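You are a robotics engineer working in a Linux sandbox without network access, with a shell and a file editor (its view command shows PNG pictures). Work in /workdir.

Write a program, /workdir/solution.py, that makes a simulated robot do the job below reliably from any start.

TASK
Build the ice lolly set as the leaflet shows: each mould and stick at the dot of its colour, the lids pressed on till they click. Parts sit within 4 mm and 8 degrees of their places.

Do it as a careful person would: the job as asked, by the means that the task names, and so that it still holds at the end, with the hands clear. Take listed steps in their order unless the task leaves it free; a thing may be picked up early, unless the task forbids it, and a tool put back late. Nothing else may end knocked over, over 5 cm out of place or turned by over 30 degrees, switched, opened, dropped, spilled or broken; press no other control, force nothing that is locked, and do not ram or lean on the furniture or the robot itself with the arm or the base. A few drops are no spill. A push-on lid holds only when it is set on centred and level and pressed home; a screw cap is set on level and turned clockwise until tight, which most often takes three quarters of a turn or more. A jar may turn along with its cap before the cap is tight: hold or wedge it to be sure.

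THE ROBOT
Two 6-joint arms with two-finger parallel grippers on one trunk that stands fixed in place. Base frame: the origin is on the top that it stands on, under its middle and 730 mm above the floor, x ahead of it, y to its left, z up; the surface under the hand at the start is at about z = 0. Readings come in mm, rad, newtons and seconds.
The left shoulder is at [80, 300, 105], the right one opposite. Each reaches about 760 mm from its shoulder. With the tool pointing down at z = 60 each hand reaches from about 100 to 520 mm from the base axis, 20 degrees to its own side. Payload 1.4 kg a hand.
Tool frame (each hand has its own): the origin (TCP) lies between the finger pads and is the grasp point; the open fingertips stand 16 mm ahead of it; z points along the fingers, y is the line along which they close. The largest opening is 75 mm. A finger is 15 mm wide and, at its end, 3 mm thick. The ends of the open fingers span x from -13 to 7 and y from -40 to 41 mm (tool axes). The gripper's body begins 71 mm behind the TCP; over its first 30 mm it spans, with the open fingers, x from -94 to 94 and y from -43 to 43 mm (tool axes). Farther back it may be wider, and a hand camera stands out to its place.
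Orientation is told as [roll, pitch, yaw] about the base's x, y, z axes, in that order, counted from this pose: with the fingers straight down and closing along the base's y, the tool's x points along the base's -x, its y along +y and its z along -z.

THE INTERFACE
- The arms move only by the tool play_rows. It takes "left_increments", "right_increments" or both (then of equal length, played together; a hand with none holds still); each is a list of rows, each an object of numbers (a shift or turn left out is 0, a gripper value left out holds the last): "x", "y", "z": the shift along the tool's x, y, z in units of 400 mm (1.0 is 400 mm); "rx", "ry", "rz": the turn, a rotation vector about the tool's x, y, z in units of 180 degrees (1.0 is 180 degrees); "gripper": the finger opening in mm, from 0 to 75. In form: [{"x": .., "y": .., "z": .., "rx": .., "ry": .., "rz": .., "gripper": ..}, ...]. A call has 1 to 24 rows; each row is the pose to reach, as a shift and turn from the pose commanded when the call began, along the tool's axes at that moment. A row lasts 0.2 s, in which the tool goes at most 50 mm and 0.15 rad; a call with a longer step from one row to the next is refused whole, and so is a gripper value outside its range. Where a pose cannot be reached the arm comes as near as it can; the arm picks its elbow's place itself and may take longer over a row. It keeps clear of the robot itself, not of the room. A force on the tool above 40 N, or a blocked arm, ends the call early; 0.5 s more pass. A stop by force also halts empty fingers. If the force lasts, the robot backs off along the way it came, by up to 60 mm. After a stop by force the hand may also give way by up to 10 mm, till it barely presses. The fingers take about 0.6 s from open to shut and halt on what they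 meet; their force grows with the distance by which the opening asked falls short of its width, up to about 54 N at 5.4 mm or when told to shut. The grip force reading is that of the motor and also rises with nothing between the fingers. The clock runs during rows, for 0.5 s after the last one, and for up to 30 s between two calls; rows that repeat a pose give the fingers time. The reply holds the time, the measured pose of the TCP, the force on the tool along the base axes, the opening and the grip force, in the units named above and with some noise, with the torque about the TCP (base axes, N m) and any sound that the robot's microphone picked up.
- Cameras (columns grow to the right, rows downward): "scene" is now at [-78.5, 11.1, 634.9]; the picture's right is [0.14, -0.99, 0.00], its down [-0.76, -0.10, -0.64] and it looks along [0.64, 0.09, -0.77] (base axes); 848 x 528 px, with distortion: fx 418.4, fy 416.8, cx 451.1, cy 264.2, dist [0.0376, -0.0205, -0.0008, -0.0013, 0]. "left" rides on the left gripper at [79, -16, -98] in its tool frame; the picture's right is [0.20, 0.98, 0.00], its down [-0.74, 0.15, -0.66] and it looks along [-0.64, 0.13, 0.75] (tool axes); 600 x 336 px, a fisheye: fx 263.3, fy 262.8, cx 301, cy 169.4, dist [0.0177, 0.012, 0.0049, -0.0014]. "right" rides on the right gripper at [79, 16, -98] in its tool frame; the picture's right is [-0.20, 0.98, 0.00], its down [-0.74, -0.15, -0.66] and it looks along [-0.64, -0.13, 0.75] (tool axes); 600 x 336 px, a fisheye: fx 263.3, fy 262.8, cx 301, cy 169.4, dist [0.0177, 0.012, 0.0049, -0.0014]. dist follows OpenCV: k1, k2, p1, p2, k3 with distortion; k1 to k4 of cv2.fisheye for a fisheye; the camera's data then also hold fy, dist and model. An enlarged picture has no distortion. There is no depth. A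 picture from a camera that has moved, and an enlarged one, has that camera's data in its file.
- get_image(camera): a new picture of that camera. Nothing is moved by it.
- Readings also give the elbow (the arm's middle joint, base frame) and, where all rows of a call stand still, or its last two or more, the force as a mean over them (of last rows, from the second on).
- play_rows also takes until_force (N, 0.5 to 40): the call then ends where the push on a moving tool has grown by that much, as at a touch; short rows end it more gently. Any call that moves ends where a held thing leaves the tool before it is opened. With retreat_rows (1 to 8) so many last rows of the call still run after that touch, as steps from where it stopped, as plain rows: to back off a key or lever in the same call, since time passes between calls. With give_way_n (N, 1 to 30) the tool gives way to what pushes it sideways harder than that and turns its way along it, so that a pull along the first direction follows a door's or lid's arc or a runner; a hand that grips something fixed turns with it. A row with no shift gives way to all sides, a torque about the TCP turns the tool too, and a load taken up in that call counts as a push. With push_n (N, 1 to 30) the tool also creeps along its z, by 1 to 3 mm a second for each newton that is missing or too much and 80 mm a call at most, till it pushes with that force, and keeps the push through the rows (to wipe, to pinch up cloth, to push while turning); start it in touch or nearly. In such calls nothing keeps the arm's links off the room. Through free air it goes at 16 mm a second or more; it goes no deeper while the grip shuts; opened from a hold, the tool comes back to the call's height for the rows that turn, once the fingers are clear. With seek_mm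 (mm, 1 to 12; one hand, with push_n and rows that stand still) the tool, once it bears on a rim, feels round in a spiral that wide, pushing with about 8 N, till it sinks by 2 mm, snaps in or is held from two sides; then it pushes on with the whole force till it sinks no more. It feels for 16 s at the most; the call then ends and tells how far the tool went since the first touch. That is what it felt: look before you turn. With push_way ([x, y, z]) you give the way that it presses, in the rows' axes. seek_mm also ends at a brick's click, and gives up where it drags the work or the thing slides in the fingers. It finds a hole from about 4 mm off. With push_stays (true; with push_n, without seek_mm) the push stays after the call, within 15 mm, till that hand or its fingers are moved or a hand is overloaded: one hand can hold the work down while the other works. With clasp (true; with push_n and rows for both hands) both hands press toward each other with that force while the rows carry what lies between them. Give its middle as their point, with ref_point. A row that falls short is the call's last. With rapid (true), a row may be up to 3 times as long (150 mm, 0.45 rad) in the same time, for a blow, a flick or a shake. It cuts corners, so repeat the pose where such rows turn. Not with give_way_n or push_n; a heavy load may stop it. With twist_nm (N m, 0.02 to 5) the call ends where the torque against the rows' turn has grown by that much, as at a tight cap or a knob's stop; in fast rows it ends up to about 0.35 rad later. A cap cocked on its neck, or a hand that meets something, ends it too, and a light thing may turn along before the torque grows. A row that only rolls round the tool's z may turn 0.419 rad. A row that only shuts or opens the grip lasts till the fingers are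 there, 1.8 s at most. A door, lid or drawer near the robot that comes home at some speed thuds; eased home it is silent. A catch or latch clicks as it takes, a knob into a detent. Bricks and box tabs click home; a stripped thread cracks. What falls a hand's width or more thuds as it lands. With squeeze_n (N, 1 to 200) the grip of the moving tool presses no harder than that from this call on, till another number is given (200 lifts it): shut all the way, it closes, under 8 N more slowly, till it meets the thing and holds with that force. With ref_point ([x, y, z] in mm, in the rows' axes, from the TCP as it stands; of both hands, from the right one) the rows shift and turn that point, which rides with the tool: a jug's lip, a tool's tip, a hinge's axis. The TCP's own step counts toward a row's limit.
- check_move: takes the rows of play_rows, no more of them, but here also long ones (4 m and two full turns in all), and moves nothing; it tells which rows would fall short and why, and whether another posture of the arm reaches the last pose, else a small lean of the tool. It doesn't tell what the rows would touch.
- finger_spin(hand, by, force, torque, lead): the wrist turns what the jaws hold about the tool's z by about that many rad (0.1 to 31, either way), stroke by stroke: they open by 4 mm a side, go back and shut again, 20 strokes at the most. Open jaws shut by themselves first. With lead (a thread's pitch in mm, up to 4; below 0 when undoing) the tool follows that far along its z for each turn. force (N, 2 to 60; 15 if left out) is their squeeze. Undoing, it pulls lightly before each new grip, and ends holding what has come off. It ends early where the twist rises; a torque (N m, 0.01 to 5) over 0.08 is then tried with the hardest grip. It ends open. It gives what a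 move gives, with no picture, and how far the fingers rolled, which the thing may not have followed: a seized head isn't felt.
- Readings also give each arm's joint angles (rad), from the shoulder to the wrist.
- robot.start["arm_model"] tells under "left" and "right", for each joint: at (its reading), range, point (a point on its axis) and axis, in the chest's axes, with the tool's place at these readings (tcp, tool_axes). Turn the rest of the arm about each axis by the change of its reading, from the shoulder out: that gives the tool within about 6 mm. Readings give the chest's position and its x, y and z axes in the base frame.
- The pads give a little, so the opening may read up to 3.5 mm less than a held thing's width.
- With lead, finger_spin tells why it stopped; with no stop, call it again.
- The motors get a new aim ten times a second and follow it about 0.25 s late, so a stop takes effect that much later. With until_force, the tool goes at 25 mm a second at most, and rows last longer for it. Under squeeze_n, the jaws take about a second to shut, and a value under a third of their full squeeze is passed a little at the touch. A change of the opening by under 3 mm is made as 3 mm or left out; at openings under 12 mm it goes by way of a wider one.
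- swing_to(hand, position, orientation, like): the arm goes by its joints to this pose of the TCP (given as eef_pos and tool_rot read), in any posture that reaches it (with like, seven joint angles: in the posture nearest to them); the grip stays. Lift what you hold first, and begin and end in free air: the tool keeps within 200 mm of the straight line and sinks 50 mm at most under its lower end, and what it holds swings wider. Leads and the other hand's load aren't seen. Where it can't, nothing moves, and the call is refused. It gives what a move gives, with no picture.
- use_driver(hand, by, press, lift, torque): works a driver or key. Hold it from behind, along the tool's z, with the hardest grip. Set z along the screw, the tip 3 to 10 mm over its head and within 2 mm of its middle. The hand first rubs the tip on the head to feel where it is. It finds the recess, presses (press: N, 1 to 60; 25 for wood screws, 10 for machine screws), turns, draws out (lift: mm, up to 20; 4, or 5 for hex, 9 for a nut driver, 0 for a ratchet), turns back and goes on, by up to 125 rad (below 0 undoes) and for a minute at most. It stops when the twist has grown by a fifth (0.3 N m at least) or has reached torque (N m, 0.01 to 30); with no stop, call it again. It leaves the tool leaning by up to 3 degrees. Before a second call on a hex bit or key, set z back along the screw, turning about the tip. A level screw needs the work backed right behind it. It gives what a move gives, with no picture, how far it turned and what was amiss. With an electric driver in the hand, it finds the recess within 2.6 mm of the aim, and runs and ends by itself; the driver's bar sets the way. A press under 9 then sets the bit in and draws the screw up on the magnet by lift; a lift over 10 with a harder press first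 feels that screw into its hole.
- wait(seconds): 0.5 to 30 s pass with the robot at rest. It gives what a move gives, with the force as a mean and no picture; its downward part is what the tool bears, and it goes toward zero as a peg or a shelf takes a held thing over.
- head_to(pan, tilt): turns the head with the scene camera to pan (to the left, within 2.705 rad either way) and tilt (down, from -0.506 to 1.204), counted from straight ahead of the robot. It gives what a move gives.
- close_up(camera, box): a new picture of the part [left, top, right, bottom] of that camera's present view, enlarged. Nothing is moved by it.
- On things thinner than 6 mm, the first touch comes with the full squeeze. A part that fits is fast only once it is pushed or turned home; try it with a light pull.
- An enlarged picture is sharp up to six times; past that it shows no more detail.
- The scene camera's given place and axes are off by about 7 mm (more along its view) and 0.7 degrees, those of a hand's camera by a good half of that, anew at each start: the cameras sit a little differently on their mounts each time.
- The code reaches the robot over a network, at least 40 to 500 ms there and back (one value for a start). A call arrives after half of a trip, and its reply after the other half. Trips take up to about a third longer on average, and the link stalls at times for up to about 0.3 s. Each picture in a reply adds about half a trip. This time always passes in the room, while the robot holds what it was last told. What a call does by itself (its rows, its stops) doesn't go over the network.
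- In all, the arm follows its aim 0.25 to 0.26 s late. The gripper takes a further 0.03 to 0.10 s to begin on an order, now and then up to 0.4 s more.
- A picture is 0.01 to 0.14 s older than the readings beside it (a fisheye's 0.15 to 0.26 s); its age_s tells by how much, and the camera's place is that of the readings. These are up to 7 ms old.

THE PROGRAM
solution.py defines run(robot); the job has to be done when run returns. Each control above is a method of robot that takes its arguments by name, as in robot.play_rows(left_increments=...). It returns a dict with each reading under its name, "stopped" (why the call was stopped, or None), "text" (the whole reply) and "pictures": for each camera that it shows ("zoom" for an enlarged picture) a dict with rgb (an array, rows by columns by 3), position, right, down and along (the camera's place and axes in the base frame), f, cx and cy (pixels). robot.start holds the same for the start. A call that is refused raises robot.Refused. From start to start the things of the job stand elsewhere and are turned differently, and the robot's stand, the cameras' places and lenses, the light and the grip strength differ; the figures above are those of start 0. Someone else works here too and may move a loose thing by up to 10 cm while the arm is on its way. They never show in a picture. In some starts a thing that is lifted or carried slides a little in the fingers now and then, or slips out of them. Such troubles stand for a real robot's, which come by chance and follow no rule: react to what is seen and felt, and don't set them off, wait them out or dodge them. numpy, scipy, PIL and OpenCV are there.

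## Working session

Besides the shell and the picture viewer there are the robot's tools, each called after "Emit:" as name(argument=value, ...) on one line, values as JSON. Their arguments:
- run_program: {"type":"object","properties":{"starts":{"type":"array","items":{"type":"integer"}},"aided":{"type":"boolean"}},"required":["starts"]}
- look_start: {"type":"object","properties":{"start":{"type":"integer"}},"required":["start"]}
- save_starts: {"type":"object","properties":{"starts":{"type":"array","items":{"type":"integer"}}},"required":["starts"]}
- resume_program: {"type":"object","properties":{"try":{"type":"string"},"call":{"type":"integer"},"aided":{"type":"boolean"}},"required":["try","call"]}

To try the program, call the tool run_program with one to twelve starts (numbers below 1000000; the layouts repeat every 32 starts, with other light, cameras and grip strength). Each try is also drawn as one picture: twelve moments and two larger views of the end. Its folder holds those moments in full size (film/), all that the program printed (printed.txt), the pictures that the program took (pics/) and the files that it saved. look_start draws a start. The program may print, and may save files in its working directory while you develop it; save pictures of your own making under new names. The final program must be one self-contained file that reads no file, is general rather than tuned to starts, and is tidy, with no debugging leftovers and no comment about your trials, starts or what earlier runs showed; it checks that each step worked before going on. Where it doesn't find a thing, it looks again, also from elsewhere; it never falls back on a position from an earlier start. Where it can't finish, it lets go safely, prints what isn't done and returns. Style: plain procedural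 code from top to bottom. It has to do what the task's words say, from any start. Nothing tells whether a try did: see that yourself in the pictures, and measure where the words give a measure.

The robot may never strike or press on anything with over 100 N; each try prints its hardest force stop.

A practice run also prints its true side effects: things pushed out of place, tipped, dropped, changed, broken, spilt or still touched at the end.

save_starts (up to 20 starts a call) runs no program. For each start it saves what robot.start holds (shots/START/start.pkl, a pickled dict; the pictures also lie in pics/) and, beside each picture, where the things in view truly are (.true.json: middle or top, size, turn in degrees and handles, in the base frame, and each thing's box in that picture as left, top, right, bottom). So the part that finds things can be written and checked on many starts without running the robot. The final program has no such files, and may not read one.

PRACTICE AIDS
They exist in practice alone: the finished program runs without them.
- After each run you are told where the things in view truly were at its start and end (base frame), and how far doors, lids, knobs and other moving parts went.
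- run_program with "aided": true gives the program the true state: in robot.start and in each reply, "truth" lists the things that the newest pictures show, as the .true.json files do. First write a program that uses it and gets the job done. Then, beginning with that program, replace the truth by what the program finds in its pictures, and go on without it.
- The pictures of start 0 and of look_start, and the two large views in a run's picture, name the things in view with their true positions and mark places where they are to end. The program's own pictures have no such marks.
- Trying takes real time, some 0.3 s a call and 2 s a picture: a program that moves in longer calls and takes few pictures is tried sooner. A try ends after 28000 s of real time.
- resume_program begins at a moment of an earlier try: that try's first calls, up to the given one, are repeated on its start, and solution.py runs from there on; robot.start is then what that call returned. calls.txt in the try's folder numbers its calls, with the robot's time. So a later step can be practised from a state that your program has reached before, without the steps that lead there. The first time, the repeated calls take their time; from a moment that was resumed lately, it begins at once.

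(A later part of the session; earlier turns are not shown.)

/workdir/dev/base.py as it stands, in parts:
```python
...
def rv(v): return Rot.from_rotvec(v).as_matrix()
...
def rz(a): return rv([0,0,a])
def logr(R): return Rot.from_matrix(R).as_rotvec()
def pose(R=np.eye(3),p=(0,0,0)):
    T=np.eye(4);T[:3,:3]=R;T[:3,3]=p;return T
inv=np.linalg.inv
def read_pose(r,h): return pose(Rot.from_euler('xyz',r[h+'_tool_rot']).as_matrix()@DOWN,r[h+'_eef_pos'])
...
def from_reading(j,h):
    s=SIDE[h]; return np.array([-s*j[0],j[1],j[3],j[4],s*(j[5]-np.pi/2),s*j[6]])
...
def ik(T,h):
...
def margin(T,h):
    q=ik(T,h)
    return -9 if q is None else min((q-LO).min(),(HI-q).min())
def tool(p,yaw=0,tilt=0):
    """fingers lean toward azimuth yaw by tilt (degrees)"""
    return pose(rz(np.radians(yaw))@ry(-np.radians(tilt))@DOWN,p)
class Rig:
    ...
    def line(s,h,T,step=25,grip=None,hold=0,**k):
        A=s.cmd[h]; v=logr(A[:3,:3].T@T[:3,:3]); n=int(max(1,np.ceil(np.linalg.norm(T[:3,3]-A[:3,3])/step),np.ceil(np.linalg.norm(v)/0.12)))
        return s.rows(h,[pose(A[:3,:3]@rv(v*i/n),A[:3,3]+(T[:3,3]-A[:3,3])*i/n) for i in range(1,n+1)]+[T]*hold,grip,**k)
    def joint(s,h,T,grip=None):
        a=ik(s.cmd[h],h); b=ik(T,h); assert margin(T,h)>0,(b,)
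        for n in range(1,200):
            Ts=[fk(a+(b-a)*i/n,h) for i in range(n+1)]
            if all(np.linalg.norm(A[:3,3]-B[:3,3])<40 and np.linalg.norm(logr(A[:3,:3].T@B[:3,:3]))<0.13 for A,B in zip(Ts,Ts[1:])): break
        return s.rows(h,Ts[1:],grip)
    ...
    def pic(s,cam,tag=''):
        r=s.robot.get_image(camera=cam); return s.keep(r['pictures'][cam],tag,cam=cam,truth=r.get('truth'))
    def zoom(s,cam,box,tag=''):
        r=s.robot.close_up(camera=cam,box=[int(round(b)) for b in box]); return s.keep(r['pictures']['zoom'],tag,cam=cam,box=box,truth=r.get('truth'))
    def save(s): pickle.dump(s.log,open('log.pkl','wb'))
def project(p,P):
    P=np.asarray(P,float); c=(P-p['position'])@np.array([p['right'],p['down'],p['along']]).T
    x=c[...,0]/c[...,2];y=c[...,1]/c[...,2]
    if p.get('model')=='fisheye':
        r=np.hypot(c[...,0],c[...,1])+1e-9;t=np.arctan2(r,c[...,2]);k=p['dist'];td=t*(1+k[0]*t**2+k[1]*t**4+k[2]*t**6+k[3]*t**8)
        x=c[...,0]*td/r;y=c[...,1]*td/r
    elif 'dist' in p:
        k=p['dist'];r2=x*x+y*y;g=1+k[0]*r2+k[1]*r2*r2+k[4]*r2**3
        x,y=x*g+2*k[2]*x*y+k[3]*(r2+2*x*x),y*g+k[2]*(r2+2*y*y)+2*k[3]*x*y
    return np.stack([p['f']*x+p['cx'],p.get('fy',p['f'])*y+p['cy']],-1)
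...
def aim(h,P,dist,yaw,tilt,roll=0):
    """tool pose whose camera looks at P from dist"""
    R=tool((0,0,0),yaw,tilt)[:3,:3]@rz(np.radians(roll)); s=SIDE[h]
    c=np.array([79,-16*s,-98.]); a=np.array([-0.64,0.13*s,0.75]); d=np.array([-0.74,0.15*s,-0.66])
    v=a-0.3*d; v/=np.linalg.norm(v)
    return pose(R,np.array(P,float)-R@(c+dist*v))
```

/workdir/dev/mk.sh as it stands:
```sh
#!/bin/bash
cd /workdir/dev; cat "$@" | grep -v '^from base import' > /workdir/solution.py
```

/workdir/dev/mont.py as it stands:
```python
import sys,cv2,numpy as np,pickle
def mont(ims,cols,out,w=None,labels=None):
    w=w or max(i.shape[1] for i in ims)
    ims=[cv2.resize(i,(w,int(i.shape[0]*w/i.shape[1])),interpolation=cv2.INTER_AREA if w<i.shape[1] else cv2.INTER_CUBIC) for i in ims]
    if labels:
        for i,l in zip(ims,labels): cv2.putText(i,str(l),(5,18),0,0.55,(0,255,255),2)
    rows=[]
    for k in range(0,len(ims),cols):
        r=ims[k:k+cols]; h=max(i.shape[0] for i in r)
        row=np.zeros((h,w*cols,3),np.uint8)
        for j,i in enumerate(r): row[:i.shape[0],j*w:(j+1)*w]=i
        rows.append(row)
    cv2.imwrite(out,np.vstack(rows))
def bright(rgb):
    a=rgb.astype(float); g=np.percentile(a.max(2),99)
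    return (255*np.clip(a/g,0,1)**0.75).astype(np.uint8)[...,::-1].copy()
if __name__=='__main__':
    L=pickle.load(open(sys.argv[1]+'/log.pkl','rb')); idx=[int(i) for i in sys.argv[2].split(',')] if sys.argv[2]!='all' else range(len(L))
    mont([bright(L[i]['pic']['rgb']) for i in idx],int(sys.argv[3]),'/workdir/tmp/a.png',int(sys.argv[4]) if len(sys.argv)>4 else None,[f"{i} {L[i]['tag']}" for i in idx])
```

```bash
cd /workdir/dev; cat > fit0.py <<'EOF'
from base import *
def ring(z,w,l,r,at=(0,0),n=3):
    r=max(r,1e-3); out=[]
    for k,(sx,sy) in enumerate([(1,1),(-1,1),(-1,-1),(1,-1)]):
        for a in (np.linspace(0,np.pi/2,n+1) if n else [np.pi/4])+np.full(1,k*np.pi/2):
            out.append([at[0]+sx*(w/2-r)+r*np.cos(a),at[1]+sy*(l/2-r)+r*np.sin(a),z])
    return np.array(out)
def circ(z,d,at=(0,0),n=24):
    a=np.arange(n)*2*np.pi/n; return np.stack([at[0]+d/2*np.cos(a),at[1]+d/2*np.sin(a),z+0*a],1)
def unit(v): return v/(np.linalg.norm(v,axis=-1,keepdims=True)+1e-12)
def loft(rings,first=(0,0,-1),last=(0,0,1),caps=(True,True)):
    """edges (a,b,n1,n2) and triangles"""
    P=np.array(rings); Q=np.roll(P,-1,1); m=P.shape[1]
    N=unit(np.cross(Q[1:]-P[:-1],P[1:]-Q[:-1]))
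    A=np.concatenate([np.tile(first,(1,m,1)),N,np.tile(last,(1,m,1))])
    e=[np.stack([P,Q,A[:-1],A[1:]],2).reshape(-1,4,3),np.stack([P[:-1],P[1:],np.roll(N,1,1),N],2).reshape(-1,4,3)]
    t=[np.stack([P[:-1],Q[:-1],Q[1:]],2).reshape(-1,3,3),np.stack([P[:-1],Q[1:],P[1:]],2).reshape(-1,3,3)]
    for cap,R in zip(caps,(P[0][::-1],P[-1])):
        if cap: t.append(np.stack([np.tile(R[0],(m-2,1)),R[1:-1],R[2:]],1))
    return np.concatenate(e),np.concatenate(t)
def mark(R):
    up=np.tile([0,0,1.],(len(R),1)); return np.stack([R,np.roll(R,-1,0),up,0*up],1),np.zeros((0,3,3))
def join(*parts): return np.concatenate([p[0] for p in parts]),np.concatenate([p[1] for p in parts])
def app(T,P): return P@T[:3,:3].T+T[:3,3]
def cam_pose(p):
    U,_,V=np.linalg.svd(np.array([p['right'],p['down'],p['along']]).T); return pose(U@V,p['position'])
def proj(p,c):
    x=c[...,0]/np.maximum(c[...,2],1e-3);y=c[...,1]/np.maximum(c[...,2],1e-3)
    if p.get('model')=='fisheye':
        r=np.hypot(c[...,0],c[...,1])+1e-9;t=np.arctan2(r,c[...,2]);k=p['dist'];td=t*(1+k[0]*t**2+k[1]*t**4+k[2]*t**6+k[3]*t**8)
        x=c[...,0]*td/r;y=c[...,1]*td/r
    elif 'dist' in p:
        k=p['dist'];r2=np.minimum(x*x+y*y,2.5);g=1+k[0]*r2+k[1]*r2*r2+k[4]*r2**3
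        x,y=x*g+2*k[2]*x*y+k[3]*(r2+2*x*x),y*g+k[2]*(r2+2*y*y)+2*k[3]*x*y
    return np.stack([p['f']*x+p['cx'],p.get('fy',p['f'])*y+p['cy']],-1)
def hidden(P,tris,slack=0.3):
    """P, tris in camera frame"""
    a,b,c=tris[:,0],tris[:,1],tris[:,2]; n1,n2,n3=np.cross(a,b),np.cross(b,c),np.cross(c,a); det=(n1*c).sum(1)
    k=det<-1e-6
    if not k.any(): return np.zeros(len(P),bool)
    d=np.linalg.norm(P,axis=1); U=P/d[:,None]
    s1,s2,s3=U@n1[k].T,U@n2[k].T,U@n3[k].T
    return ((s1<=0)&(s2<=0)&(s3<=0)&((s1+s2+s3)*(d-slack)[:,None]<det[k])).any(1)
def samples(p,C,shape,T,tris,gap=6):
    E=shape[0]; M=inv(C)@T; a=app(M,E[:,0]);b=app(M,E[:,1]); n1=E[:,2]@M[:3,:3].T;n2=E[:,3]@M[:3,:3].T
    v=unit(a+b); f1=(n1*v).sum(1);f2=(n2*v).sum(1); sharp=(n1*n2).sum(1)<0.8
    ok=((f1*f2<0)|(sharp&(f1<=0)&(f2<=0)&(f1<0)))&(a[:,2]>20)&(b[:,2]>20)
    ln=np.linalg.norm(proj(p,a)-proj(p,b),axis=1)
    cnt=np.where(ok,np.floor(np.minimum(ln,2000)/gap+0.6),0).astype(int); idx=np.repeat(np.arange(len(E)),cnt)
    fr=(np.arange(len(idx))-np.repeat(np.cumsum(cnt)-cnt,cnt)+0.5)/cnt[idx]
    P=a[idx]+(b-a)[idx]*fr[:,None]; uv=proj(p,P); H,W=p['rgb'].shape[:2]
    k=(uv[:,0]>3)&(uv[:,0]<W-4)&(uv[:,1]>3)&(uv[:,1]<H-4)
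    idx,fr,P,uv=idx[k],fr[k],P[k],uv[k]
    k=~hidden(P+0.05*(n1+n2)[idx],app(inv(C),tris))
    idx,fr,P,uv=idx[k],fr[k],P[k],uv[k]
    t=unit(proj(p,P+0.01*unit(b-a)[idx])-uv)
    return idx,fr,uv,np.stack([t[:,1],-t[:,0]],1)
def prep(p):
    if 'img' not in p:
        a=p['rgb'].astype(np.float32); a=np.sqrt(a/np.percentile(a.max(2),95)+0.02)
        p['img']=cv2.GaussianBlur(a,(0,0),0.8)
    return p['img']
def peaks(p,uv,n,R):
    s=np.arange(-R-2,R+3); t=np.stack([-n[:,1],n[:,0]],1); img=prep(p)
    prof=0
    for o in (-1.5,0,1.5):
        g=(uv[:,None]+o*t[:,None]+s[None,:,None]*n[:,None]).astype(np.float32)
        prof=prof+cv2.remap(img,g[...,0],g[...,1],cv2.INTER_LINEAR,borderMode=cv2.BORDER_REPLICATE)/3
    G=np.linalg.norm(prof[:,2:]-prof[:,:-2],axis=2)
    l,c,r=G[:,:-2],G[:,1:-1],G[:,2:]
    pos=s[2:-2]+0.5*(l-r)/np.minimum(l-2*c+r,-1e-9)
    return pos,np.where((c>l)&(c>=r)&(c>0.02),c,0)
def twist(d,c): 
    R=rv(d[3:]); return pose(R,d[:3]+c-R@c)
def draw(p,C,things,scale=1):
    import mont
    im=mont.bright(p['rgb']); im=cv2.resize(im,None,fx=scale,fy=scale,interpolation=cv2.INTER_CUBIC)
    tris=np.concatenate([app(T,s[1]) for s,T in things])
    for s,T in things:
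        for u,v in samples(p,C,s,T,tris,4)[2]: cv2.circle(im,(int(((u+.5)*scale-.5)*16),int(((v+.5)*scale-.5)*16)),12,(0,0,255),-1,cv2.LINE_AA,4)
    return im
def bundle(x0,build,views,prior,sig=(4,3,2,1.5,1,1,1),gap=6,verbose=False):
    """build(x)->(things, cams)"""
    x=np.array(x0,float); x0=x.copy()
    for s in sig:
        things,cams=build(x); tris=np.concatenate([app(T,sh[1]) for sh,T in things]); S=[]
        for vi,p in enumerate(views):
            for ti,(sh,T) in enumerate(things):
                idx,fr,uv,n=samples(p,cams[vi],sh,T,tris,gap)
                if len(idx)==0: continue
                pos,st=peaks(p,uv,n,int(3*s)+1); w=np.minimum(st,0.15)**0.7*np.exp(-0.5*(pos/(1.3*s))**2); k=w.argmax(1); i=np.arange(len(k))
                S.append((vi,ti,idx,fr,uv,n,pos[i,k],np.minimum(st[i,k]/0.1,1)))
        def pred(x):
            things,cams=build(x); out=[]
            for vi,ti,idx,fr,uv,n,_,_ in S:
                E=things[ti][0][0]; P=E[idx,0]+(E[idx,1]-E[idx,0])*fr[:,None]
                out.append(((proj(views[vi],app(inv(cams[vi])@things[ti][1],P))-uv)*n).sum(1))
            return np.concatenate(out)
        y=np.concatenate([a[6] for a in S]); w0=np.concatenate([a[7] for a in S])
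        J=np.stack([pred(x+1e-4*e)/1e-4 for e in np.eye(len(x))],1); d=np.zeros(len(x))
        for it in range(5):
            r=y-J@d; w=w0/(1+(r/(0.6*s))**2)**2
            H=J.T@(J*w[:,None])+np.diag(1/prior**2); d=np.linalg.solve(H,J.T@(w*y)+(x0-x)/prior**2)
        x+=d
    r=y-J@d
    return x,dict(n=len(y),inl=np.mean((abs(r)<1)&(w0>0.2)),rms=np.sqrt(np.sum(w*r*r)/w.sum()),sd=np.sqrt(np.diag(inv(H))))
BASE0=dict(pz=8,bev=1.5,pr=3,rw=25,rl=41,rr=4,rh=14,rwi=21,rli=37,rri=2,sx=131,sw=16,sl=64,sr=4,swt=11.5,slt=59.5,swi=9,sli=57,sz=23,dy=-32,dd=12,x0=-100,pitch=40)
def base_shape(d):
    z=d['pz'];b=d['bev']
    parts=[loft([ring(b,296,90,d['pr']),ring(z-b,296,90,d['pr']),ring(z-0.3*b,296-0.6*b,90-0.6*b,d['pr']),ring(z,296-2*b,90-2*b,d['pr'])])]
    for i in range(5):
        at=(d['x0']+d['pitch']*i,0)
        parts.append(loft([ring(z,d['rw'],d['rl'],d['rr'],at),ring(d['rh'],d['rw'],d['rl'],d['rr'],at),ring(d['rh'],d['rwi'],d['rli'],d['rri'],at),ring(z,d['rwi'],d['rli'],d['rri'],at)],first=(0,0,1),caps=(0,0)))
        parts.append(mark(circ(z+0.1,d['dd'],(at[0],d['dy']),12)))
    for s in(-1,1):
        at=(s*d['sx'],0)
        parts.append(loft([ring(z,d['sw'],d['sl'],d['sr'],at),ring(26,d['sw'],d['sl'],d['sr'],at),ring(26,d['swt'],d['slt'],1.5,at),ring(d['sz'],d['swi'],d['sli'],0.5,at),ring(z,d['swi'],d['sli'],0.5,at)],first=(0,0,1),caps=(0,0)))
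    return join(*parts)
def coarse(p,C,things,centre,sd,rounds=(8,6,4,3,2),N=3000,seed=0):
    """annealed search of the camera's pose"""
    rng=np.random.default_rng(seed); tris=np.concatenate([app(T,sh[1]) for sh,T in things]); P=[];nn=[]
    for sh,T in things:
        idx,fr,uv,n=samples(p,C,sh,T,tris,8); E=sh[0]; P.append(app(T,E[idx,0]+(E[idx,1]-E[idx,0])*fr[:,None])); nn.append(n)
    P=np.concatenate(P);n=np.concatenate(nn); uv=proj(p,app(inv(C),P))
    J=np.stack([(proj(p,app(inv(twist(1e-4*e,centre)@C),P))-uv)/1e-4 for e in np.eye(6)],0)
    img=prep(p); gx=cv2.Sobel(img,-1,1,0)/4;gy=cv2.Sobel(img,-1,0,1)/4
    b=np.round(np.arctan2(n[:,1],n[:,0])/np.pi*8).astype(int)%8
    M=[]
    for k in range(8):
        a=k*np.pi/8; g=np.linalg.norm(gx*np.cos(a)+gy*np.sin(a),axis=2); o=np.linalg.norm(gy*np.cos(a)-gx*np.sin(a),axis=2); M.append(np.clip(g-o-0.01,0,0.1))
    mu=np.zeros(6);cov=np.diag(sd**2); H,W=gx.shape[:2]
    for s in rounds:
        B=np.array([cv2.GaussianBlur(m,(0,0),s*0.6) for m in M])
        for it in range(2):
            D=rng.multivariate_normal(mu,cov,N); q=np.rint(uv+np.einsum('dk,kpc->dpc',D,J)).astype(int)
            sc=B[b,np.clip(q[...,1],0,H-1),np.clip(q[...,0],0,W-1)].mean(1); e=D[np.argsort(-sc)[:N//30]]
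            mu=e.mean(0);cov=np.cov(e.T)*1.5
    return twist(mu,centre)@C
EOF
cat > t3.py <<'EOF'
from fit0 import *
import mont
L=pickle.load(open('/workdir/runs/008_start3/log.pkl','rb'))
B=pose(rz(np.radians(-93)),(373,-4,0))
sh=base_shape(BASE0); out={}
ims=[]
for i,e in enumerate(L):
    if e['tag'] not in('kin','base1'): continue
    p=e['pic']; C0=cam_pose(p); h=e['cam']
    c=np.array(e['r'][h+'_eef_pos']) if h!='scene' else C0[:3,3]
    sd=np.array([5,5,5,.05,.05,.05]) if h!='scene' else np.array([5,5,5,.012,.012,.012])
    best=None
    for seed in range(2):
        C=coarse(p,C0,[(sh,B)],c,sd,seed=seed,N=1500)
        x,info=bundle(np.zeros(6),lambda x:([(sh,B)],[twist(x,c)@C]),[p],sd*2,sig=(2,1.5,1,1,.7),gap=4)
        if best is None or info['inl']>best[1]['inl']: best=(twist(x,c)@C,info)
    C,info=best
    D=C@inv(C0); out[i]=C
    Tt=read_pose(e['r'],h) if h!='scene' else C0
    print(i,h,'dp',app(D,c)-c,'rot',np.degrees(logr(D[:3,:3])),'tool',np.degrees(logr((inv(Tt)@D@Tt)[:3,:3])),'inl %.2f rms %.2f'%(info['inl'],info['rms']), from_reading(e['r'][h+'_joint angles'],h) if h!='scene' else '')
    ims.append(draw(p,C,[(sh,B)]))
pickle.dump(out,open('cams8.pkl','wb'))
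mont.mont(ims[:6],2,'/workdir/tmp/a.png',800)
EOF
time python3 t3.py
```

```text
2 scene dp [-6.78 -6.82  7.71] rot [0.21 0.55 0.5 ] tool [-0.55 -0.47 -0.26] inl 0.59 rms 0.22 
10 right dp [ 1.6   0.59 -8.73] rot [-1.05 -0.7   0.77] tool [ 0.9   0.55 -1.04] inl 0.65 rms 0.22 [0.77 0.44 1.23 1.2  0.12 0.21]
12 right dp [ 1.17  4.1  -6.54] rot [-1.27  0.37  0.94] tool [ 0.38  1.24 -0.98] inl 0.64 rms 0.25 [0.69 0.4  1.2  1.44 0.03 0.21]
14 right dp [-4.28  4.52 -5.72] rot [-1.27 -0.72  0.97] tool [ 0.27  1.35 -1.09] inl 0.70 rms 0.24 [0.46 0.32 1.32 1.38 0.35 1.15]
16 right dp [ 1.78  0.01 -8.4 ] rot [-0.77 -0.27  0.99] tool [ 0.47  0.52 -1.07] inl 0.64 rms 0.22 [0.78 0.57 1.1  1.31 0.04 0.25]
17 right dp [-2.75  1.46 -7.8 ] rot [-0.96 -0.71  1.13] tool [ 0.63  0.94 -1.19] inl 0.76 rms 0.21 [0.71 0.51 1.17 1.4  0.04 0.87]
18 right dp [ 1.87  2.9  -8.38] rot [-1.94 -0.56 -0.16] tool [ 1.66  0.78 -0.86] inl 0.68 rms 0.23 [ 0.88 -0.16  2.01  0.74 -0.11 -0.17]
19 right dp [-4.21  5.3  -5.84] rot [-1.59 -0.56  0.71] tool [-0.17  1.65 -0.77] inl 0.64 rms 0.25 [0.4  0.28 1.57 1.14 0.55 1.31]
20 right dp [ 1.99  0.98 -8.89] rot [-1.56 -0.34  0.36] tool [ 0.96  0.99 -0.87] inl 0.64 rms 0.22 [0.81 0.17 1.72 0.81 0.02 0.08]
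21 right dp [ 8.64 -1.93 -6.89] rot [-2.04 -0.08  0.76] tool [ 1.25 -0.69 -1.65] inl 0.68 rms 0.23 [ 1.18  0.5   1.13  1.37 -0.49 -1.54]
22 right dp [ 4.27 -1.66 -8.24] rot [-1.44 -0.6   1.74] tool [ 0.54 -0.6  -2.19] inl 0.68 rms 0.22 [ 1.11  0.26  1.5   1.19 -0.47 -0.89]
23 right dp [-3.15  0.38 -7.25] rot [-0.96 -0.41  1.02] tool [-0.14  0.97 -1.07] inl 0.72 rms 0.20 [0.61 0.36 1.4  1.22 0.26 1.18]
24 right dp [-1.95 -0.18 -8.5 ] rot [-0.81 -0.75  0.81] tool [ 0.54  0.74 -1.02] inl 0.71 rms 0.22 [0.68 0.36 1.4  1.17 0.2  0.79]
25 right dp [ -0.03   5.28 -11.96] rot [-1.11 -1.33  0.79] tool [ 0.99  0.33 -1.59] inl 0.58 rms 0.22 [ 0.59 -0.17  2.04  0.74  0.23  0.46]
26 right dp [ 4.81 -2.21 -8.47] rot [-1.39 -0.86  1.28] tool [ 0.79 -0.58 -1.83] inl 0.71 rms 0.22 [ 1.13  0.21  1.55  1.1  -0.43 -0.76]
27 left dp [ 1.87 -2.55 -5.54] rot [ 3.67 -0.93 -0.71] tool [0.34 3.71 0.95] inl 0.62 rms 0.27 [-0.34  0.21  1.63  1.14 -0.53 -1.4 ]
29 left dp [ 5.03  1.22 -6.35] rot [ 3.07 -1.22 -0.8 ] tool [-0.74  3.11  1.16] inl 0.69 rms 0.19 [-0.75  0.52  1.18  1.22 -0.23 -0.85]
31 left dp [ 5.77  3.06 -5.87] rot [ 3.36 -1.44 -0.88] tool [-3.18 -1.17  1.63] inl 0.66 rms 0.25 [-0.92  0.43  1.15  1.43  0.2   0.81]
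33 left dp [ 6.22  3.53 -5.89] rot [ 2.98 -0.88 -0.38] tool [-2.01  1.61  1.78] inl 0.59 rms 0.23 [-0.86 -0.1   1.95  0.75  0.07 -0.03]
34 left dp [ 4.98  4.08 -5.25] rot [ 3.48 -1.13 -0.44] tool [-3.1  -0.92  1.77] inl 0.58 rms 0.24 [-0.88  0.24  1.57  1.03  0.25  0.8 ]
35 left dp [ 4.32  3.03 -6.2 ] rot [ 3.29 -0.5  -0.33] tool [-2.62  1.48  1.46] inl 0.59 rms 0.25 [-0.7   0.05  1.85  0.79 -0.04  0.13]
36 left dp [ 5.54  0.48 -5.05] rot [ 3.5  -1.26 -0.59] tool [-1.23  3.38  1.09] inl 0.72 rms 0.22 [-0.74  0.43  1.11  1.39 -0.14 -0.77]
37 left dp [ 6.42  5.07 -4.62] rot [ 3.14 -1.49 -0.98] tool [-2.72 -1.11  2.09] inl 0.63 rms 0.25 [-1.04  0.35  1.32  1.26  0.34  0.85]
38 left dp [ 4.89  1.36 -4.68] rot [ 2.56 -1.3  -1.58] tool [-1.86  2.07  1.75] inl 0.60 rms 0.25 [-0.73  0.59  1.07  1.41 -0.03 -0.55]
39 left dp [ 4.38  3.9  -6.49] rot [ 3.42 -0.87 -1.04] tool [-2.93 -1.53  1.61] inl 0.64 rms 0.24 [-0.84  0.58  1.06  1.4   0.13  1.04]
40 left dp [ 7.03  2.77 -4.99] rot [ 3.4  -1.35 -0.45] tool [-3.21 -0.55  1.72] inl 0.61 rms 0.23 [-0.95  0.17  1.56  1.15  0.29  0.67]
41 left dp [ 7.71  2.49 -6.72] rot [ 2.84 -0.76 -0.35] tool [-1.75  1.54  1.81] inl 0.56 rms 0.24 [-0.73 -0.34  2.18  0.72  0.06 -0.17]
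42 left dp [ 2.35 -0.   -5.03] rot [ 3.02 -1.79 -1.09] tool [-0.84  3.24  1.52] inl 0.72 rms 0.21 [-0.66  0.41  1.22  1.36 -0.19 -1.09]
43 left dp [ 5.25  4.78 -4.27] rot [ 3.36 -1.08 -0.78] tool [-2.75 -1.29  1.95] inl 0.56 rms 0.23 [-0.9   0.23  1.58  1.12  0.33  0.92]
real	0m16.368s
user	0m23.665s
sys	0m1.144s
```

```bash
cd /workdir/dev; cat > t4.py <<'EOF'
from fit0 import *
import mont
L=pickle.load(open('/workdir/runs/008_start3/log.pkl','rb')); cams=pickle.load(open('cams8.pkl','rb'))
B=pose(rz(np.radians(-93)),(373,-4,0))
groups=[(2,[2,3]),(10,[11]),(12,[13]),(14,[15]),(27,[28]),(29,[30]),(31,[32])]
keys=list(BASE0); views=[L[i]['pic'] for g,v in groups for i in v]; gi=[k for k,(g,v) in enumerate(groups) for i in v]
c=B[:3,3]
def build(x):
    sh=base_shape(dict(zip(keys,x[:len(keys)]))); y=x[len(keys):].reshape(-1,6)
    return [(sh,B)],[twist(y[k],c)@cams[groups[k][0]] for k in gi]
x0=np.r_[[BASE0[k] for k in keys],np.zeros(6*len(groups))]
pr=np.r_[[0.01 if k in('pitch',) else 0.5 for k in keys],np.tile([5,5,5,.03,.03,.03],len(groups))]
x,info=bundle(x0,build,views,pr,sig=(3,3,2,2,1.5,1.5,1,1,1))
print({k:(round(float(v),2)) for k,v in zip(keys,x)},info['inl'],info['rms'])
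th,C=build(x)
mont.mont([draw(views[i],C[i],th,1.5)[:800,:900] for i in (2,0)],2,'/workdir/tmp/a.png')
EOF
time python3 t4.py
```

```text
{'pz': 6.59, 'bev': 1.63, 'pr': 3.0, 'rw': 24.8, 'rl': 39.86, 'rr': 3.0, 'rh': 12.23, 'rwi': 19.99, 'rli': 35.72, 'rri': 1.59, 'sx': 131.66, 'sw': 15.93, 'sl': 63.15, 'sr': 4.03, 'swt': 10.84, 'slt': 59.27, 'swi': 9.46, 'sli': 57.14, 'sz': 22.76, 'dy': -31.59, 'dd': 11.96, 'x0': -100.07, 'pitch': 40.01} 0.6435019945412556 0.2638394593727116
real	0m3.760s
user	0m5.620s
sys	0m0.448s
```

View /workdir/tmp/a.png

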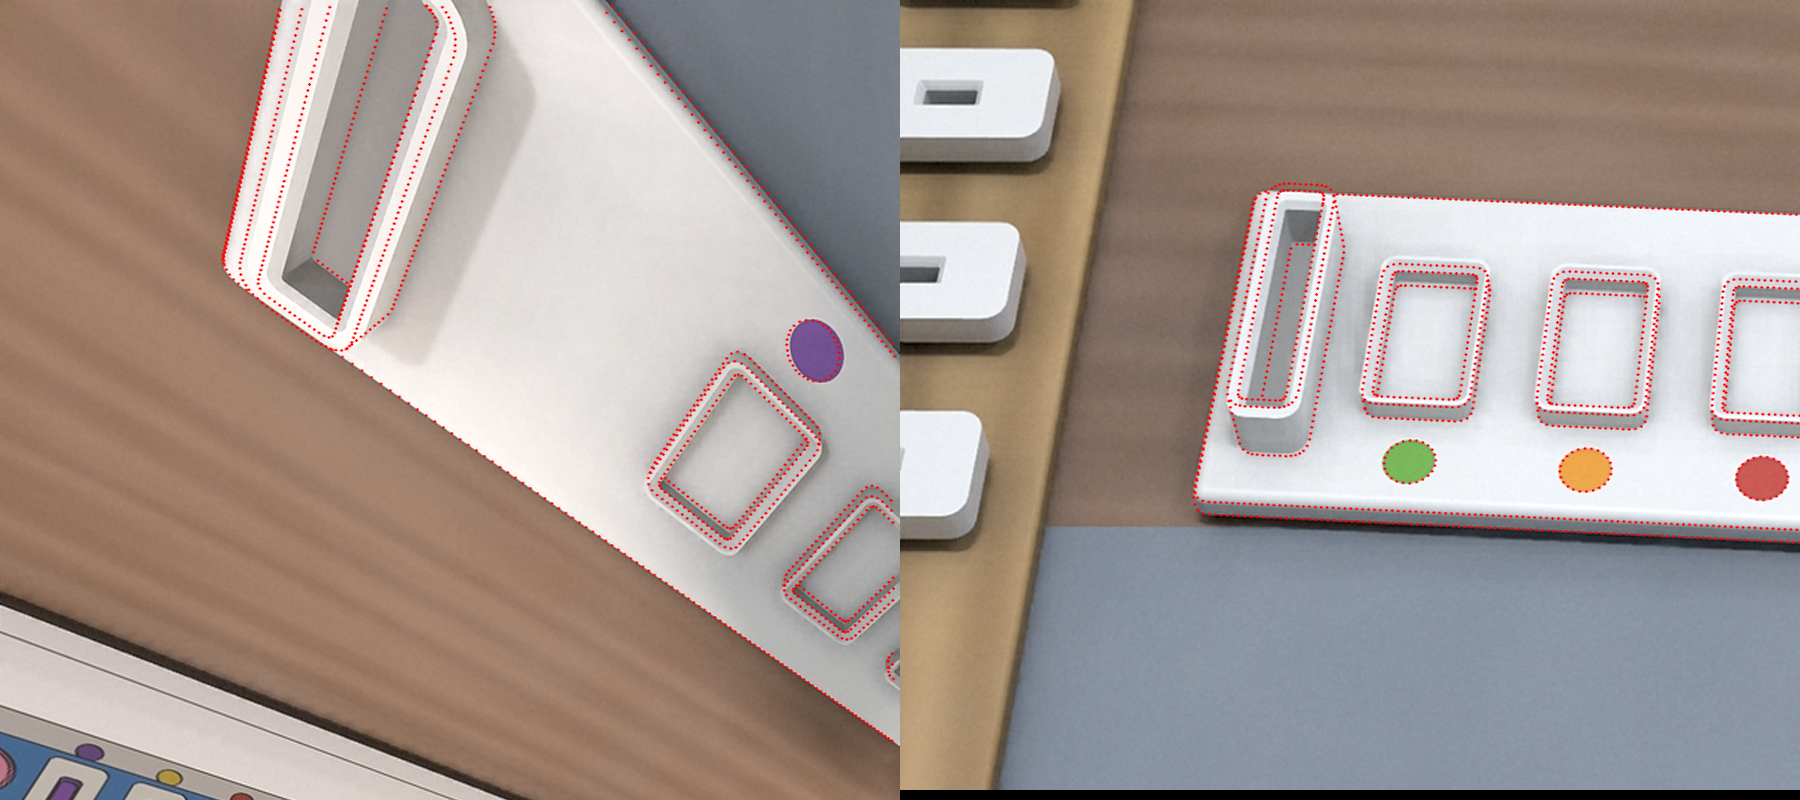

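```bash
cd /workdir/dev; sed -i 's/^BASE0=.*/BASE0=dict(pz=10,bev=1.5,pr=3,rw=25,rl=41,rr=4,rh=16,rwi=20,rli=36,rri=1.5,sx=132,sw=16,sl=64,sr=4,swt=11.5,slt=59.5,swi=9,sli=57,sz=23,dy=-32,dd=12,x0=-100,pitch=40)/' fit0.py; python3 t3.py | cut -c1-110 | head -8; python3 t4.py
```

```text
2 scene dp [ 4.21 -2.69 16.63] rot [0.   1.46 0.32] tool [-1.46 -0.2  -0.25] inl 0.62 rms 0.25 
10 right dp [ 1.26  0.9  -7.17] rot [-1.09 -0.9   0.75] tool [ 1.09  0.47 -1.08] inl 0.72 rms 0.20 [0.77 0.44 
12 right dp [ 0.91  3.18 -5.32] rot [-1.02  0.16  1.07] tool [ 0.38  0.91 -1.11] inl 0.65 rms 0.21 [0.69 0.4  
14 right dp [-5.1   5.39 -3.62] rot [-1.38 -1.02  0.92] tool [ 0.56  1.47 -1.15] inl 0.68 rms 0.23 [0.46 0.32 
16 right dp [ 1.71  0.04 -6.48] rot [-0.75 -0.31  1.  ] tool [ 0.49  0.48 -1.09] inl 0.69 rms 0.20 [0.78 0.57 
17 right dp [-2.74  1.66 -5.72] rot [-1.12 -0.7   1.11] tool [ 0.61  1.1  -1.18] inl 0.78 rms 0.19 [0.71 0.51 
18 right dp [ 3.44  0.39 -6.38] rot [-1.52 -0.32  0.58] tool [ 0.86  0.71 -1.23] inl 0.74 rms 0.22 [ 0.88 -0.1
19 right dp [-4.99  5.26 -4.05] rot [-1.31 -0.99  0.74] tool [ 0.21  1.45 -1.05] inl 0.64 rms 0.25 [0.4  0.28 
{'pz': 10.04, 'bev': 0.81, 'pr': 2.88, 'rw': 25.21, 'rl': 40.4, 'rr': 3.54, 'rh': 15.71, 'rwi': 19.84, 'rli': 35.91, 'rri': 1.36, 'sx': 131.99, 'sw': 16.68, 'sl': 64.43, 'sr': 4.37, 'swt': 11.51, 'slt': 59.21, 'swi': 8.51, 'sli': 56.34, 'sz': 24.43, 'dy': -31.61, 'dd': 12.02, 'x0': -100.07, 'pitch': 40.01} 0.6919792619701128 0.24909724469798952
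```

View /workdir/tmp/a.png

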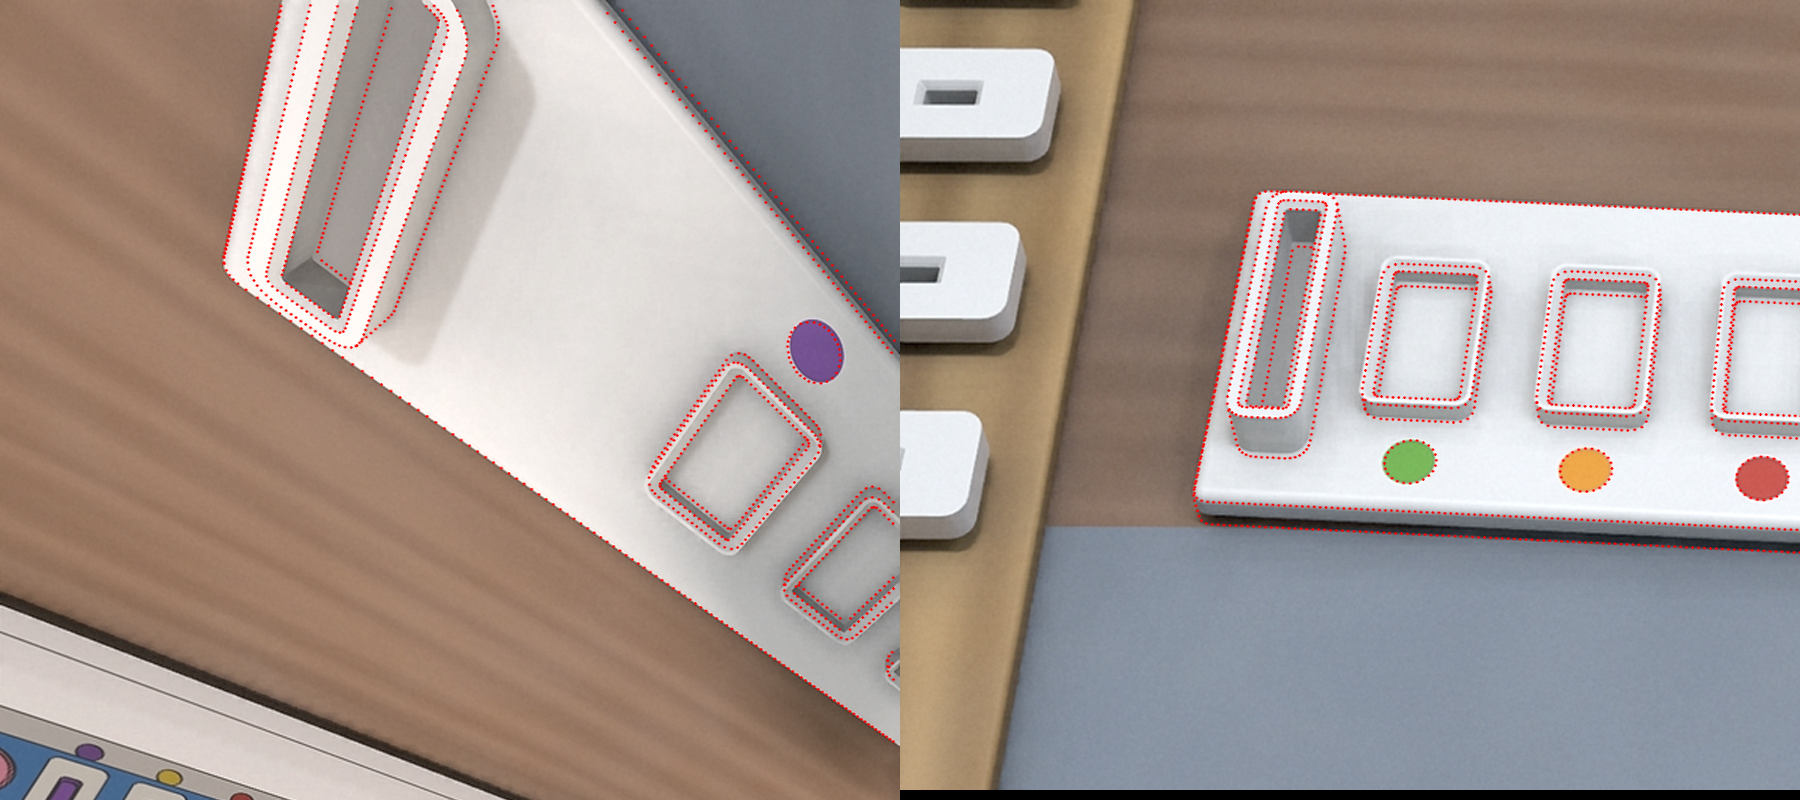

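```bash
cd /workdir/dev; cat > t4.py <<'EOF'
from fit0 import *
import mont
L=pickle.load(open('/workdir/runs/008_start3/log.pkl','rb')); cams=pickle.load(open('cams8.pkl','rb'))
B=pose(rz(np.radians(-93)),(373,-4,0))
groups=[(2,[2,3]),(10,[11]),(12,[13]),(14,[15]),(27,[28]),(29,[30]),(31,[32])]
keys=list(BASE0); views=[L[i]['pic'] for g,v in groups for i in v]; gi=[k for k,(g,v) in enumerate(groups) for i in v]
c=B[:3,3]
def build(x):
    sh=base_shape(dict(zip(keys,x[:len(keys)]))); y=x[len(keys):].reshape(-1,6)
    return [(sh,B)],[twist(y[k],c)@cams[groups[k][0]] for k in gi]
best=None
for pz,rh,rwi,rw in [(10,15,21,25),(10,15,22,26),(12,17,21,25),(12,17,22,26),(11,16,21,25),(10,16,21,25)]:
    d=dict(BASE0,pz=pz,rh=rh,rwi=rwi,rli=rwi+16,rw=rw,rl=rw+16)
    x0=np.r_[[d[k] for k in keys],np.zeros(6*len(groups))]; 
    pr=np.r_[[0.001 for k in keys],np.tile([5,5,5,.03,.03,.03],len(groups))]
    x,info=bundle(x0,build,views,pr,sig=(5,4,3,2,2))
    pr[:len(keys)]=0.5; pr[len(keys)-1]=.01
    x,info=bundle(x,build,views,pr,sig=(2,2,1.5,1.5,1,1,1))
    print({k:(round(float(v),2)) for k,v in zip(keys,x)},info['inl'],info['rms'])
    if best is None or info['inl']>best[0]: best=(info['inl'],x)
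x=best[1]
th,C=build(x)
mont.mont([draw(views[2],C[2],th,2)[:900,250:1150],draw(views[0],C[0],th,3)[330:1130,550:1450]],2,'/workdir/tmp/a.png')
EOF
time python3 t4.py
```

```text
{'pz': 10.55, 'bev': 1.45, 'pr': 2.83, 'rw': 25.43, 'rl': 40.49, 'rr': 4.06, 'rh': 14.84, 'rwi': 19.69, 'rli': 37.2, 'rri': 1.44, 'sx': 131.9, 'sw': 16.63, 'sl': 64.26, 'sr': 4.41, 'swt': 11.48, 'slt': 59.18, 'swi': 8.49, 'sli': 57.89, 'sz': 24.4, 'dy': -31.6, 'dd': 11.98, 'x0': -100.04, 'pitch': 40.01} 0.6950462821686502 0.2576241853140742
{'pz': 10.06, 'bev': 0.93, 'pr': 2.95, 'rw': 25.75, 'rl': 40.79, 'rr': 3.68, 'rh': 16.99, 'rwi': 23.48, 'rli': 38.05, 'rri': 1.33, 'sx': 131.93, 'sw': 16.67, 'sl': 64.35, 'sr': 4.36, 'swt': 11.51, 'slt': 59.18, 'swi': 8.5, 'sli': 56.27, 'sz': 24.44, 'dy': -31.6, 'dd': 11.99, 'x0': -100.12, 'pitch': 40.02} 0.6928137147413536 0.23662683107805071
{'pz': 11.62, 'bev': 1.06, 'pr': 2.75, 'rw': 25.17, 'rl': 41.1, 'rr': 3.31, 'rh': 17.39, 'rwi': 19.85, 'rli': 37.28, 'rri': 1.49, 'sx': 132.25, 'sw': 16.74, 'sl': 64.23, 'sr': 4.13, 'swt': 11.37, 'slt': 58.98, 'swi': 9.71, 'sli': 57.1, 'sz': 22.77, 'dy': -32.52, 'dd': 12.09, 'x0': -100.05, 'pitch': 40.01} 0.6653116531165312 0.2607223159267736
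{'pz': 11.91, 'bev': 1.68, 'pr': 2.84, 'rw': 25.75, 'rl': 40.96, 'rr': 3.57, 'rh': 17.86, 'rwi': 23.46, 'rli': 37.2, 'rri': 1.31, 'sx': 132.07, 'sw': 16.63, 'sl': 63.58, 'sr': 4.3, 'swt': 11.34, 'slt': 59.28, 'swi': 9.22, 'sli': 57.38, 'sz': 22.52, 'dy': -32.37, 'dd': 12.08, 'x0': -100.05, 'pitch': 40.02} 0.6682386713143326 0.24548938904130121
{'pz': 11.69, 'bev': 1.97, 'pr': 2.8, 'rw': 25.52, 'rl': 40.44, 'rr': 3.49, 'rh': 15.68, 'rwi': 19.67, 'rli': 37.22, 'rri': 1.54, 'sx': 131.99, 'sw': 16.68, 'sl': 64.48, 'sr': 4.11, 'swt': 11.51, 'slt': 59.62, 'swi': 8.51, 'sli': 57.12, 'sz': 24.4, 'dy': -31.99, 'dd': 12.01, 'x0': -100.01, 'pitch': 40.01} 0.6865626266720714 0.2464499965721782
{'pz': 11.7, 'bev': 1.31, 'pr': 2.76, 'rw': 25.73, 'rl': 41.1, 'rr': 3.62, 'rh': 17.68, 'rwi': 19.69, 'rli': 37.28, 'rri': 1.37, 'sx': 132.2, 'sw': 16.73, 'sl': 63.78, 'sr': 4.33, 'swt': 11.54, 'slt': 59.91, 'swi': 8.53, 'sli': 57.53, 'sz': 24.39, 'dy': -32.44, 'dd': 12.12, 'x0': -100.01, 'pitch': 40.02} 0.6968901453957996 0.24036502893268136
real	0m23.545s
user	0m35.213s
sys	0m2.391s
```

View /workdir/tmp/a.png

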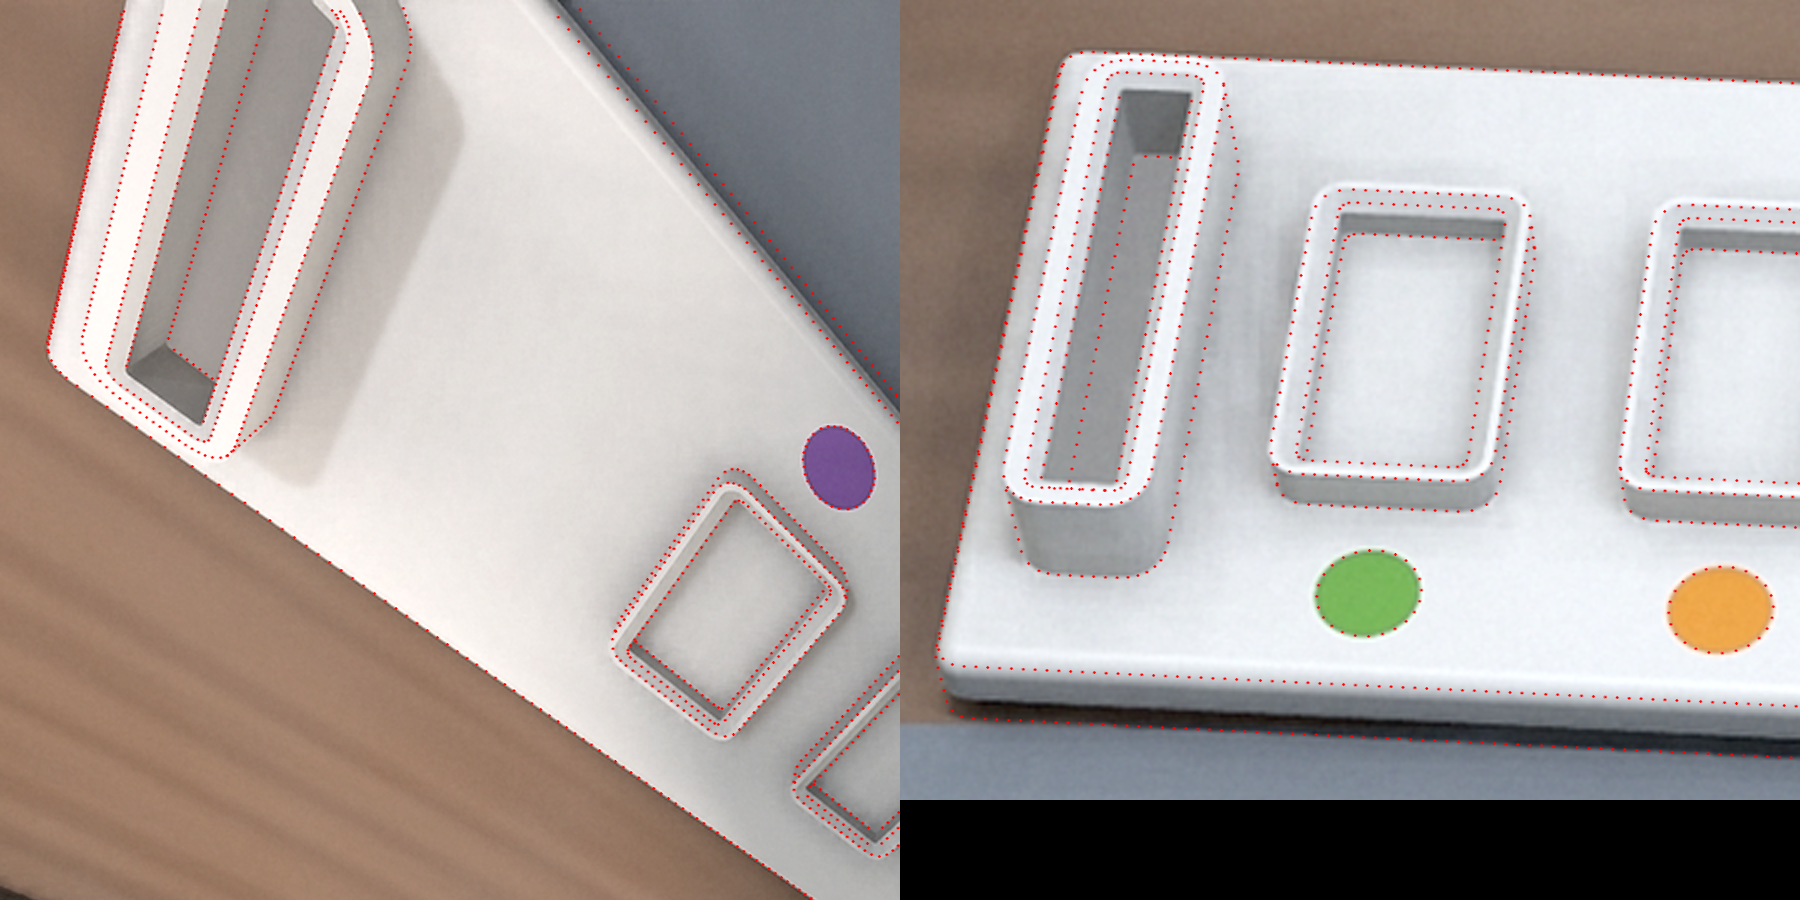

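```bash
cd /workdir/dev; python3 - <<'EOF'
s=open('fit0.py').read()
a=s.index('BASE0=');b=s.index('def coarse')
s=s[:a]+'''BASE0=dict(pz=12,bev=2.5,pr=3,rw=25.6,rl=41.2,rr=3.6,rh=18,rwt=23,rlt=39,rz=16.5,rwi=20,rli=36,sx=132,sw=16.6,sl=64.6,sr=4.3,swt=11.6,slt=59.6,swi=8.6,sli=56.6,sz=24.5,dy=-32.5,dd=12,x0=-100,pitch=40)
def base_shape(d):
    z=d['pz'];b=d['bev']
    parts=[loft([ring(b-b*np.cos(a),296-2*b+2*b*np.sin(a),90-2*b+2*b*np.sin(a),d['pr']*np.sin(a)) for a in np.linspace(0,np.pi/2,4)]+[ring(z-b+b*np.sin(a),296-2*b+2*b*np.cos(a),90-2*b+2*b*np.cos(a),d['pr']*np.cos(a)) for a in np.linspace(0,np.pi/2,4)])]
    for i in range(5):
        at=(d['x0']+d['pitch']*i,0)
        parts.append(loft([ring(z,d['rw'],d['rl'],d['rr'],at),ring(d['rh'],d['rw'],d['rl'],d['rr'],at),ring(d['rh'],d['rwt'],d['rlt'],2,at),ring(d['rz'],d['rwi'],d['rli'],0.5,at),ring(z,d['rwi'],d['rli'],0.5,at)],first=(0,0,1),caps=(0,0)))
        parts.append(mark(circ(z+0.1,d['dd'],(at[0],d['dy']),12)))
    for s in(-1,1):
        at=(s*d['sx'],0)
        parts.append(loft([ring(z,d['sw'],d['sl'],d['sr'],at),ring(26,d['sw'],d['sl'],d['sr'],at),ring(26,d['swt'],d['slt'],1.5,at),ring(d['sz'],d['swi'],d['sli'],0.3,at),ring(z,d['swi'],d['sli'],0.3,at)],first=(0,0,1),caps=(0,0)))
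    return join(*parts)
'''+s[b:]
open('fit0.py','w').write(s)
s=open('t4.py').read()
s=s.replace("[(10,15,21,25),(10,15,22,26),(12,17,21,25),(12,17,22,26),(11,16,21,25),(10,16,21,25)]","[(12,18,20,25.6),(12,17.5,20.5,25.6)]").replace("rl=rw+16","rl=rw+15.6")
open('t4.py','w').write(s)
EOF
python3 t4.py
cat > e3.py <<'EOF'
def run(robot):
    g=Rig(robot)
    g.r=robot.head_to(pan=0,tilt=0.9)
    g.line('left',pose(p=(0,0,20))@g.cmd['left']); g.line('right',pose(p=(0,0,20))@g.cmd['right'])
    g.joint('left',tool((330,330,230),0,30))
    g.joint('right',tool((330,-330,230),0,30))
    def look(h,P,size,tag,opts,zmin):
        for dist,yaw,tilt in opts:
            for dd in range(0,200,10):
                T=aim(h,P,dist+dd,yaw,tilt)
                if T[2,3]>zmin and (T@[79,0,-105,1])[2]>zmin: break
            if margin(T,h)<0.03: print('skip',tag,dist,yaw,tilt,ik(T,h)); continue
            g.joint(h,T); g.line(h,T,hold=1); p=g.pic(h,tag+'-wide')
            u,v=project(p,P); w=size/np.linalg.norm(p['position']-P)*263/2+12
            g.zoom(h,[max(u-w,0),max(v-w,0),u+w,v+w],tag)
    # start 8
    look('right',np.array([276,-359,13.]),80,'filler',[(150,0,-15),(150,-70,0),(150,60,0),(150,10,20)],70)
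    g.joint('right',tool((300,-330,200),0,20))
    look('right',np.array([359,-290,43.]),90,'frame',[(150,0,0),(150,0,35),(150,60,20),(150,-40,10)],110)
    g.joint('right',tool((300,-330,200),0,20))
    look('left',np.array([253,274,17.]),60,'lid',[(150,-90,-10),(150,-60,20),(150,-20,-20)],125)
    g.joint('left',tool((330,330,230),0,30))
    look('left',np.array([286,509,11.]),90,'lying',[(150,60,-10),(150,90,10),(150,10,0)],130)
    g.joint('left',tool((330,330,230),0,30))
    look('left',np.array([235,363,58.]),110,'stick',[(150,90,30),(150,40,30),(150,0,0)],135)
    g.joint('left',tool((330,330,230),0,30))
    look('left',np.array([499,405,38.]),90,'mould',[(150,0,10),(150,50,25),(150,-30,25)],135)
    g.save()
EOF
./mk.sh base.py e3.py
```

```text
{'pz': 12.0, 'bev': 2.78, 'pr': 3.03, 'rw': 25.76, 'rl': 42.18, 'rr': 3.6, 'rh': 17.96, 'rwt': 23.38, 'rlt': 39.71, 'rz': 15.86, 'rwi': 19.58, 'rli': 35.97, 'sx': 132.01, 'sw': 16.78, 'sl': 64.77, 'sr': 4.55, 'swt': 11.44, 'slt': 59.45, 'swi': 8.47, 'sli': 56.52, 'sz': 24.43, 'dy': -33.02, 'dd': 12.04, 'x0': -100.01, 'pitch': 40.01} 0.7930063137445362 0.20005882830668362
{'pz': 11.99, 'bev': 2.78, 'pr': 3.04, 'rw': 25.76, 'rl': 42.18, 'rr': 3.6, 'rh': 17.96, 'rwt': 23.38, 'rlt': 39.72, 'rz': 15.86, 'rwi': 19.58, 'rli': 35.98, 'sx': 132.01, 'sw': 16.77, 'sl': 64.76, 'sr': 4.55, 'swt': 11.44, 'slt': 59.46, 'swi': 8.47, 'sli': 56.52, 'sz': 24.43, 'dy': -33.02, 'dd': 12.04, 'x0': -100.01, 'pitch': 40.01} 0.7929695086424549 0.19941534957027426
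```

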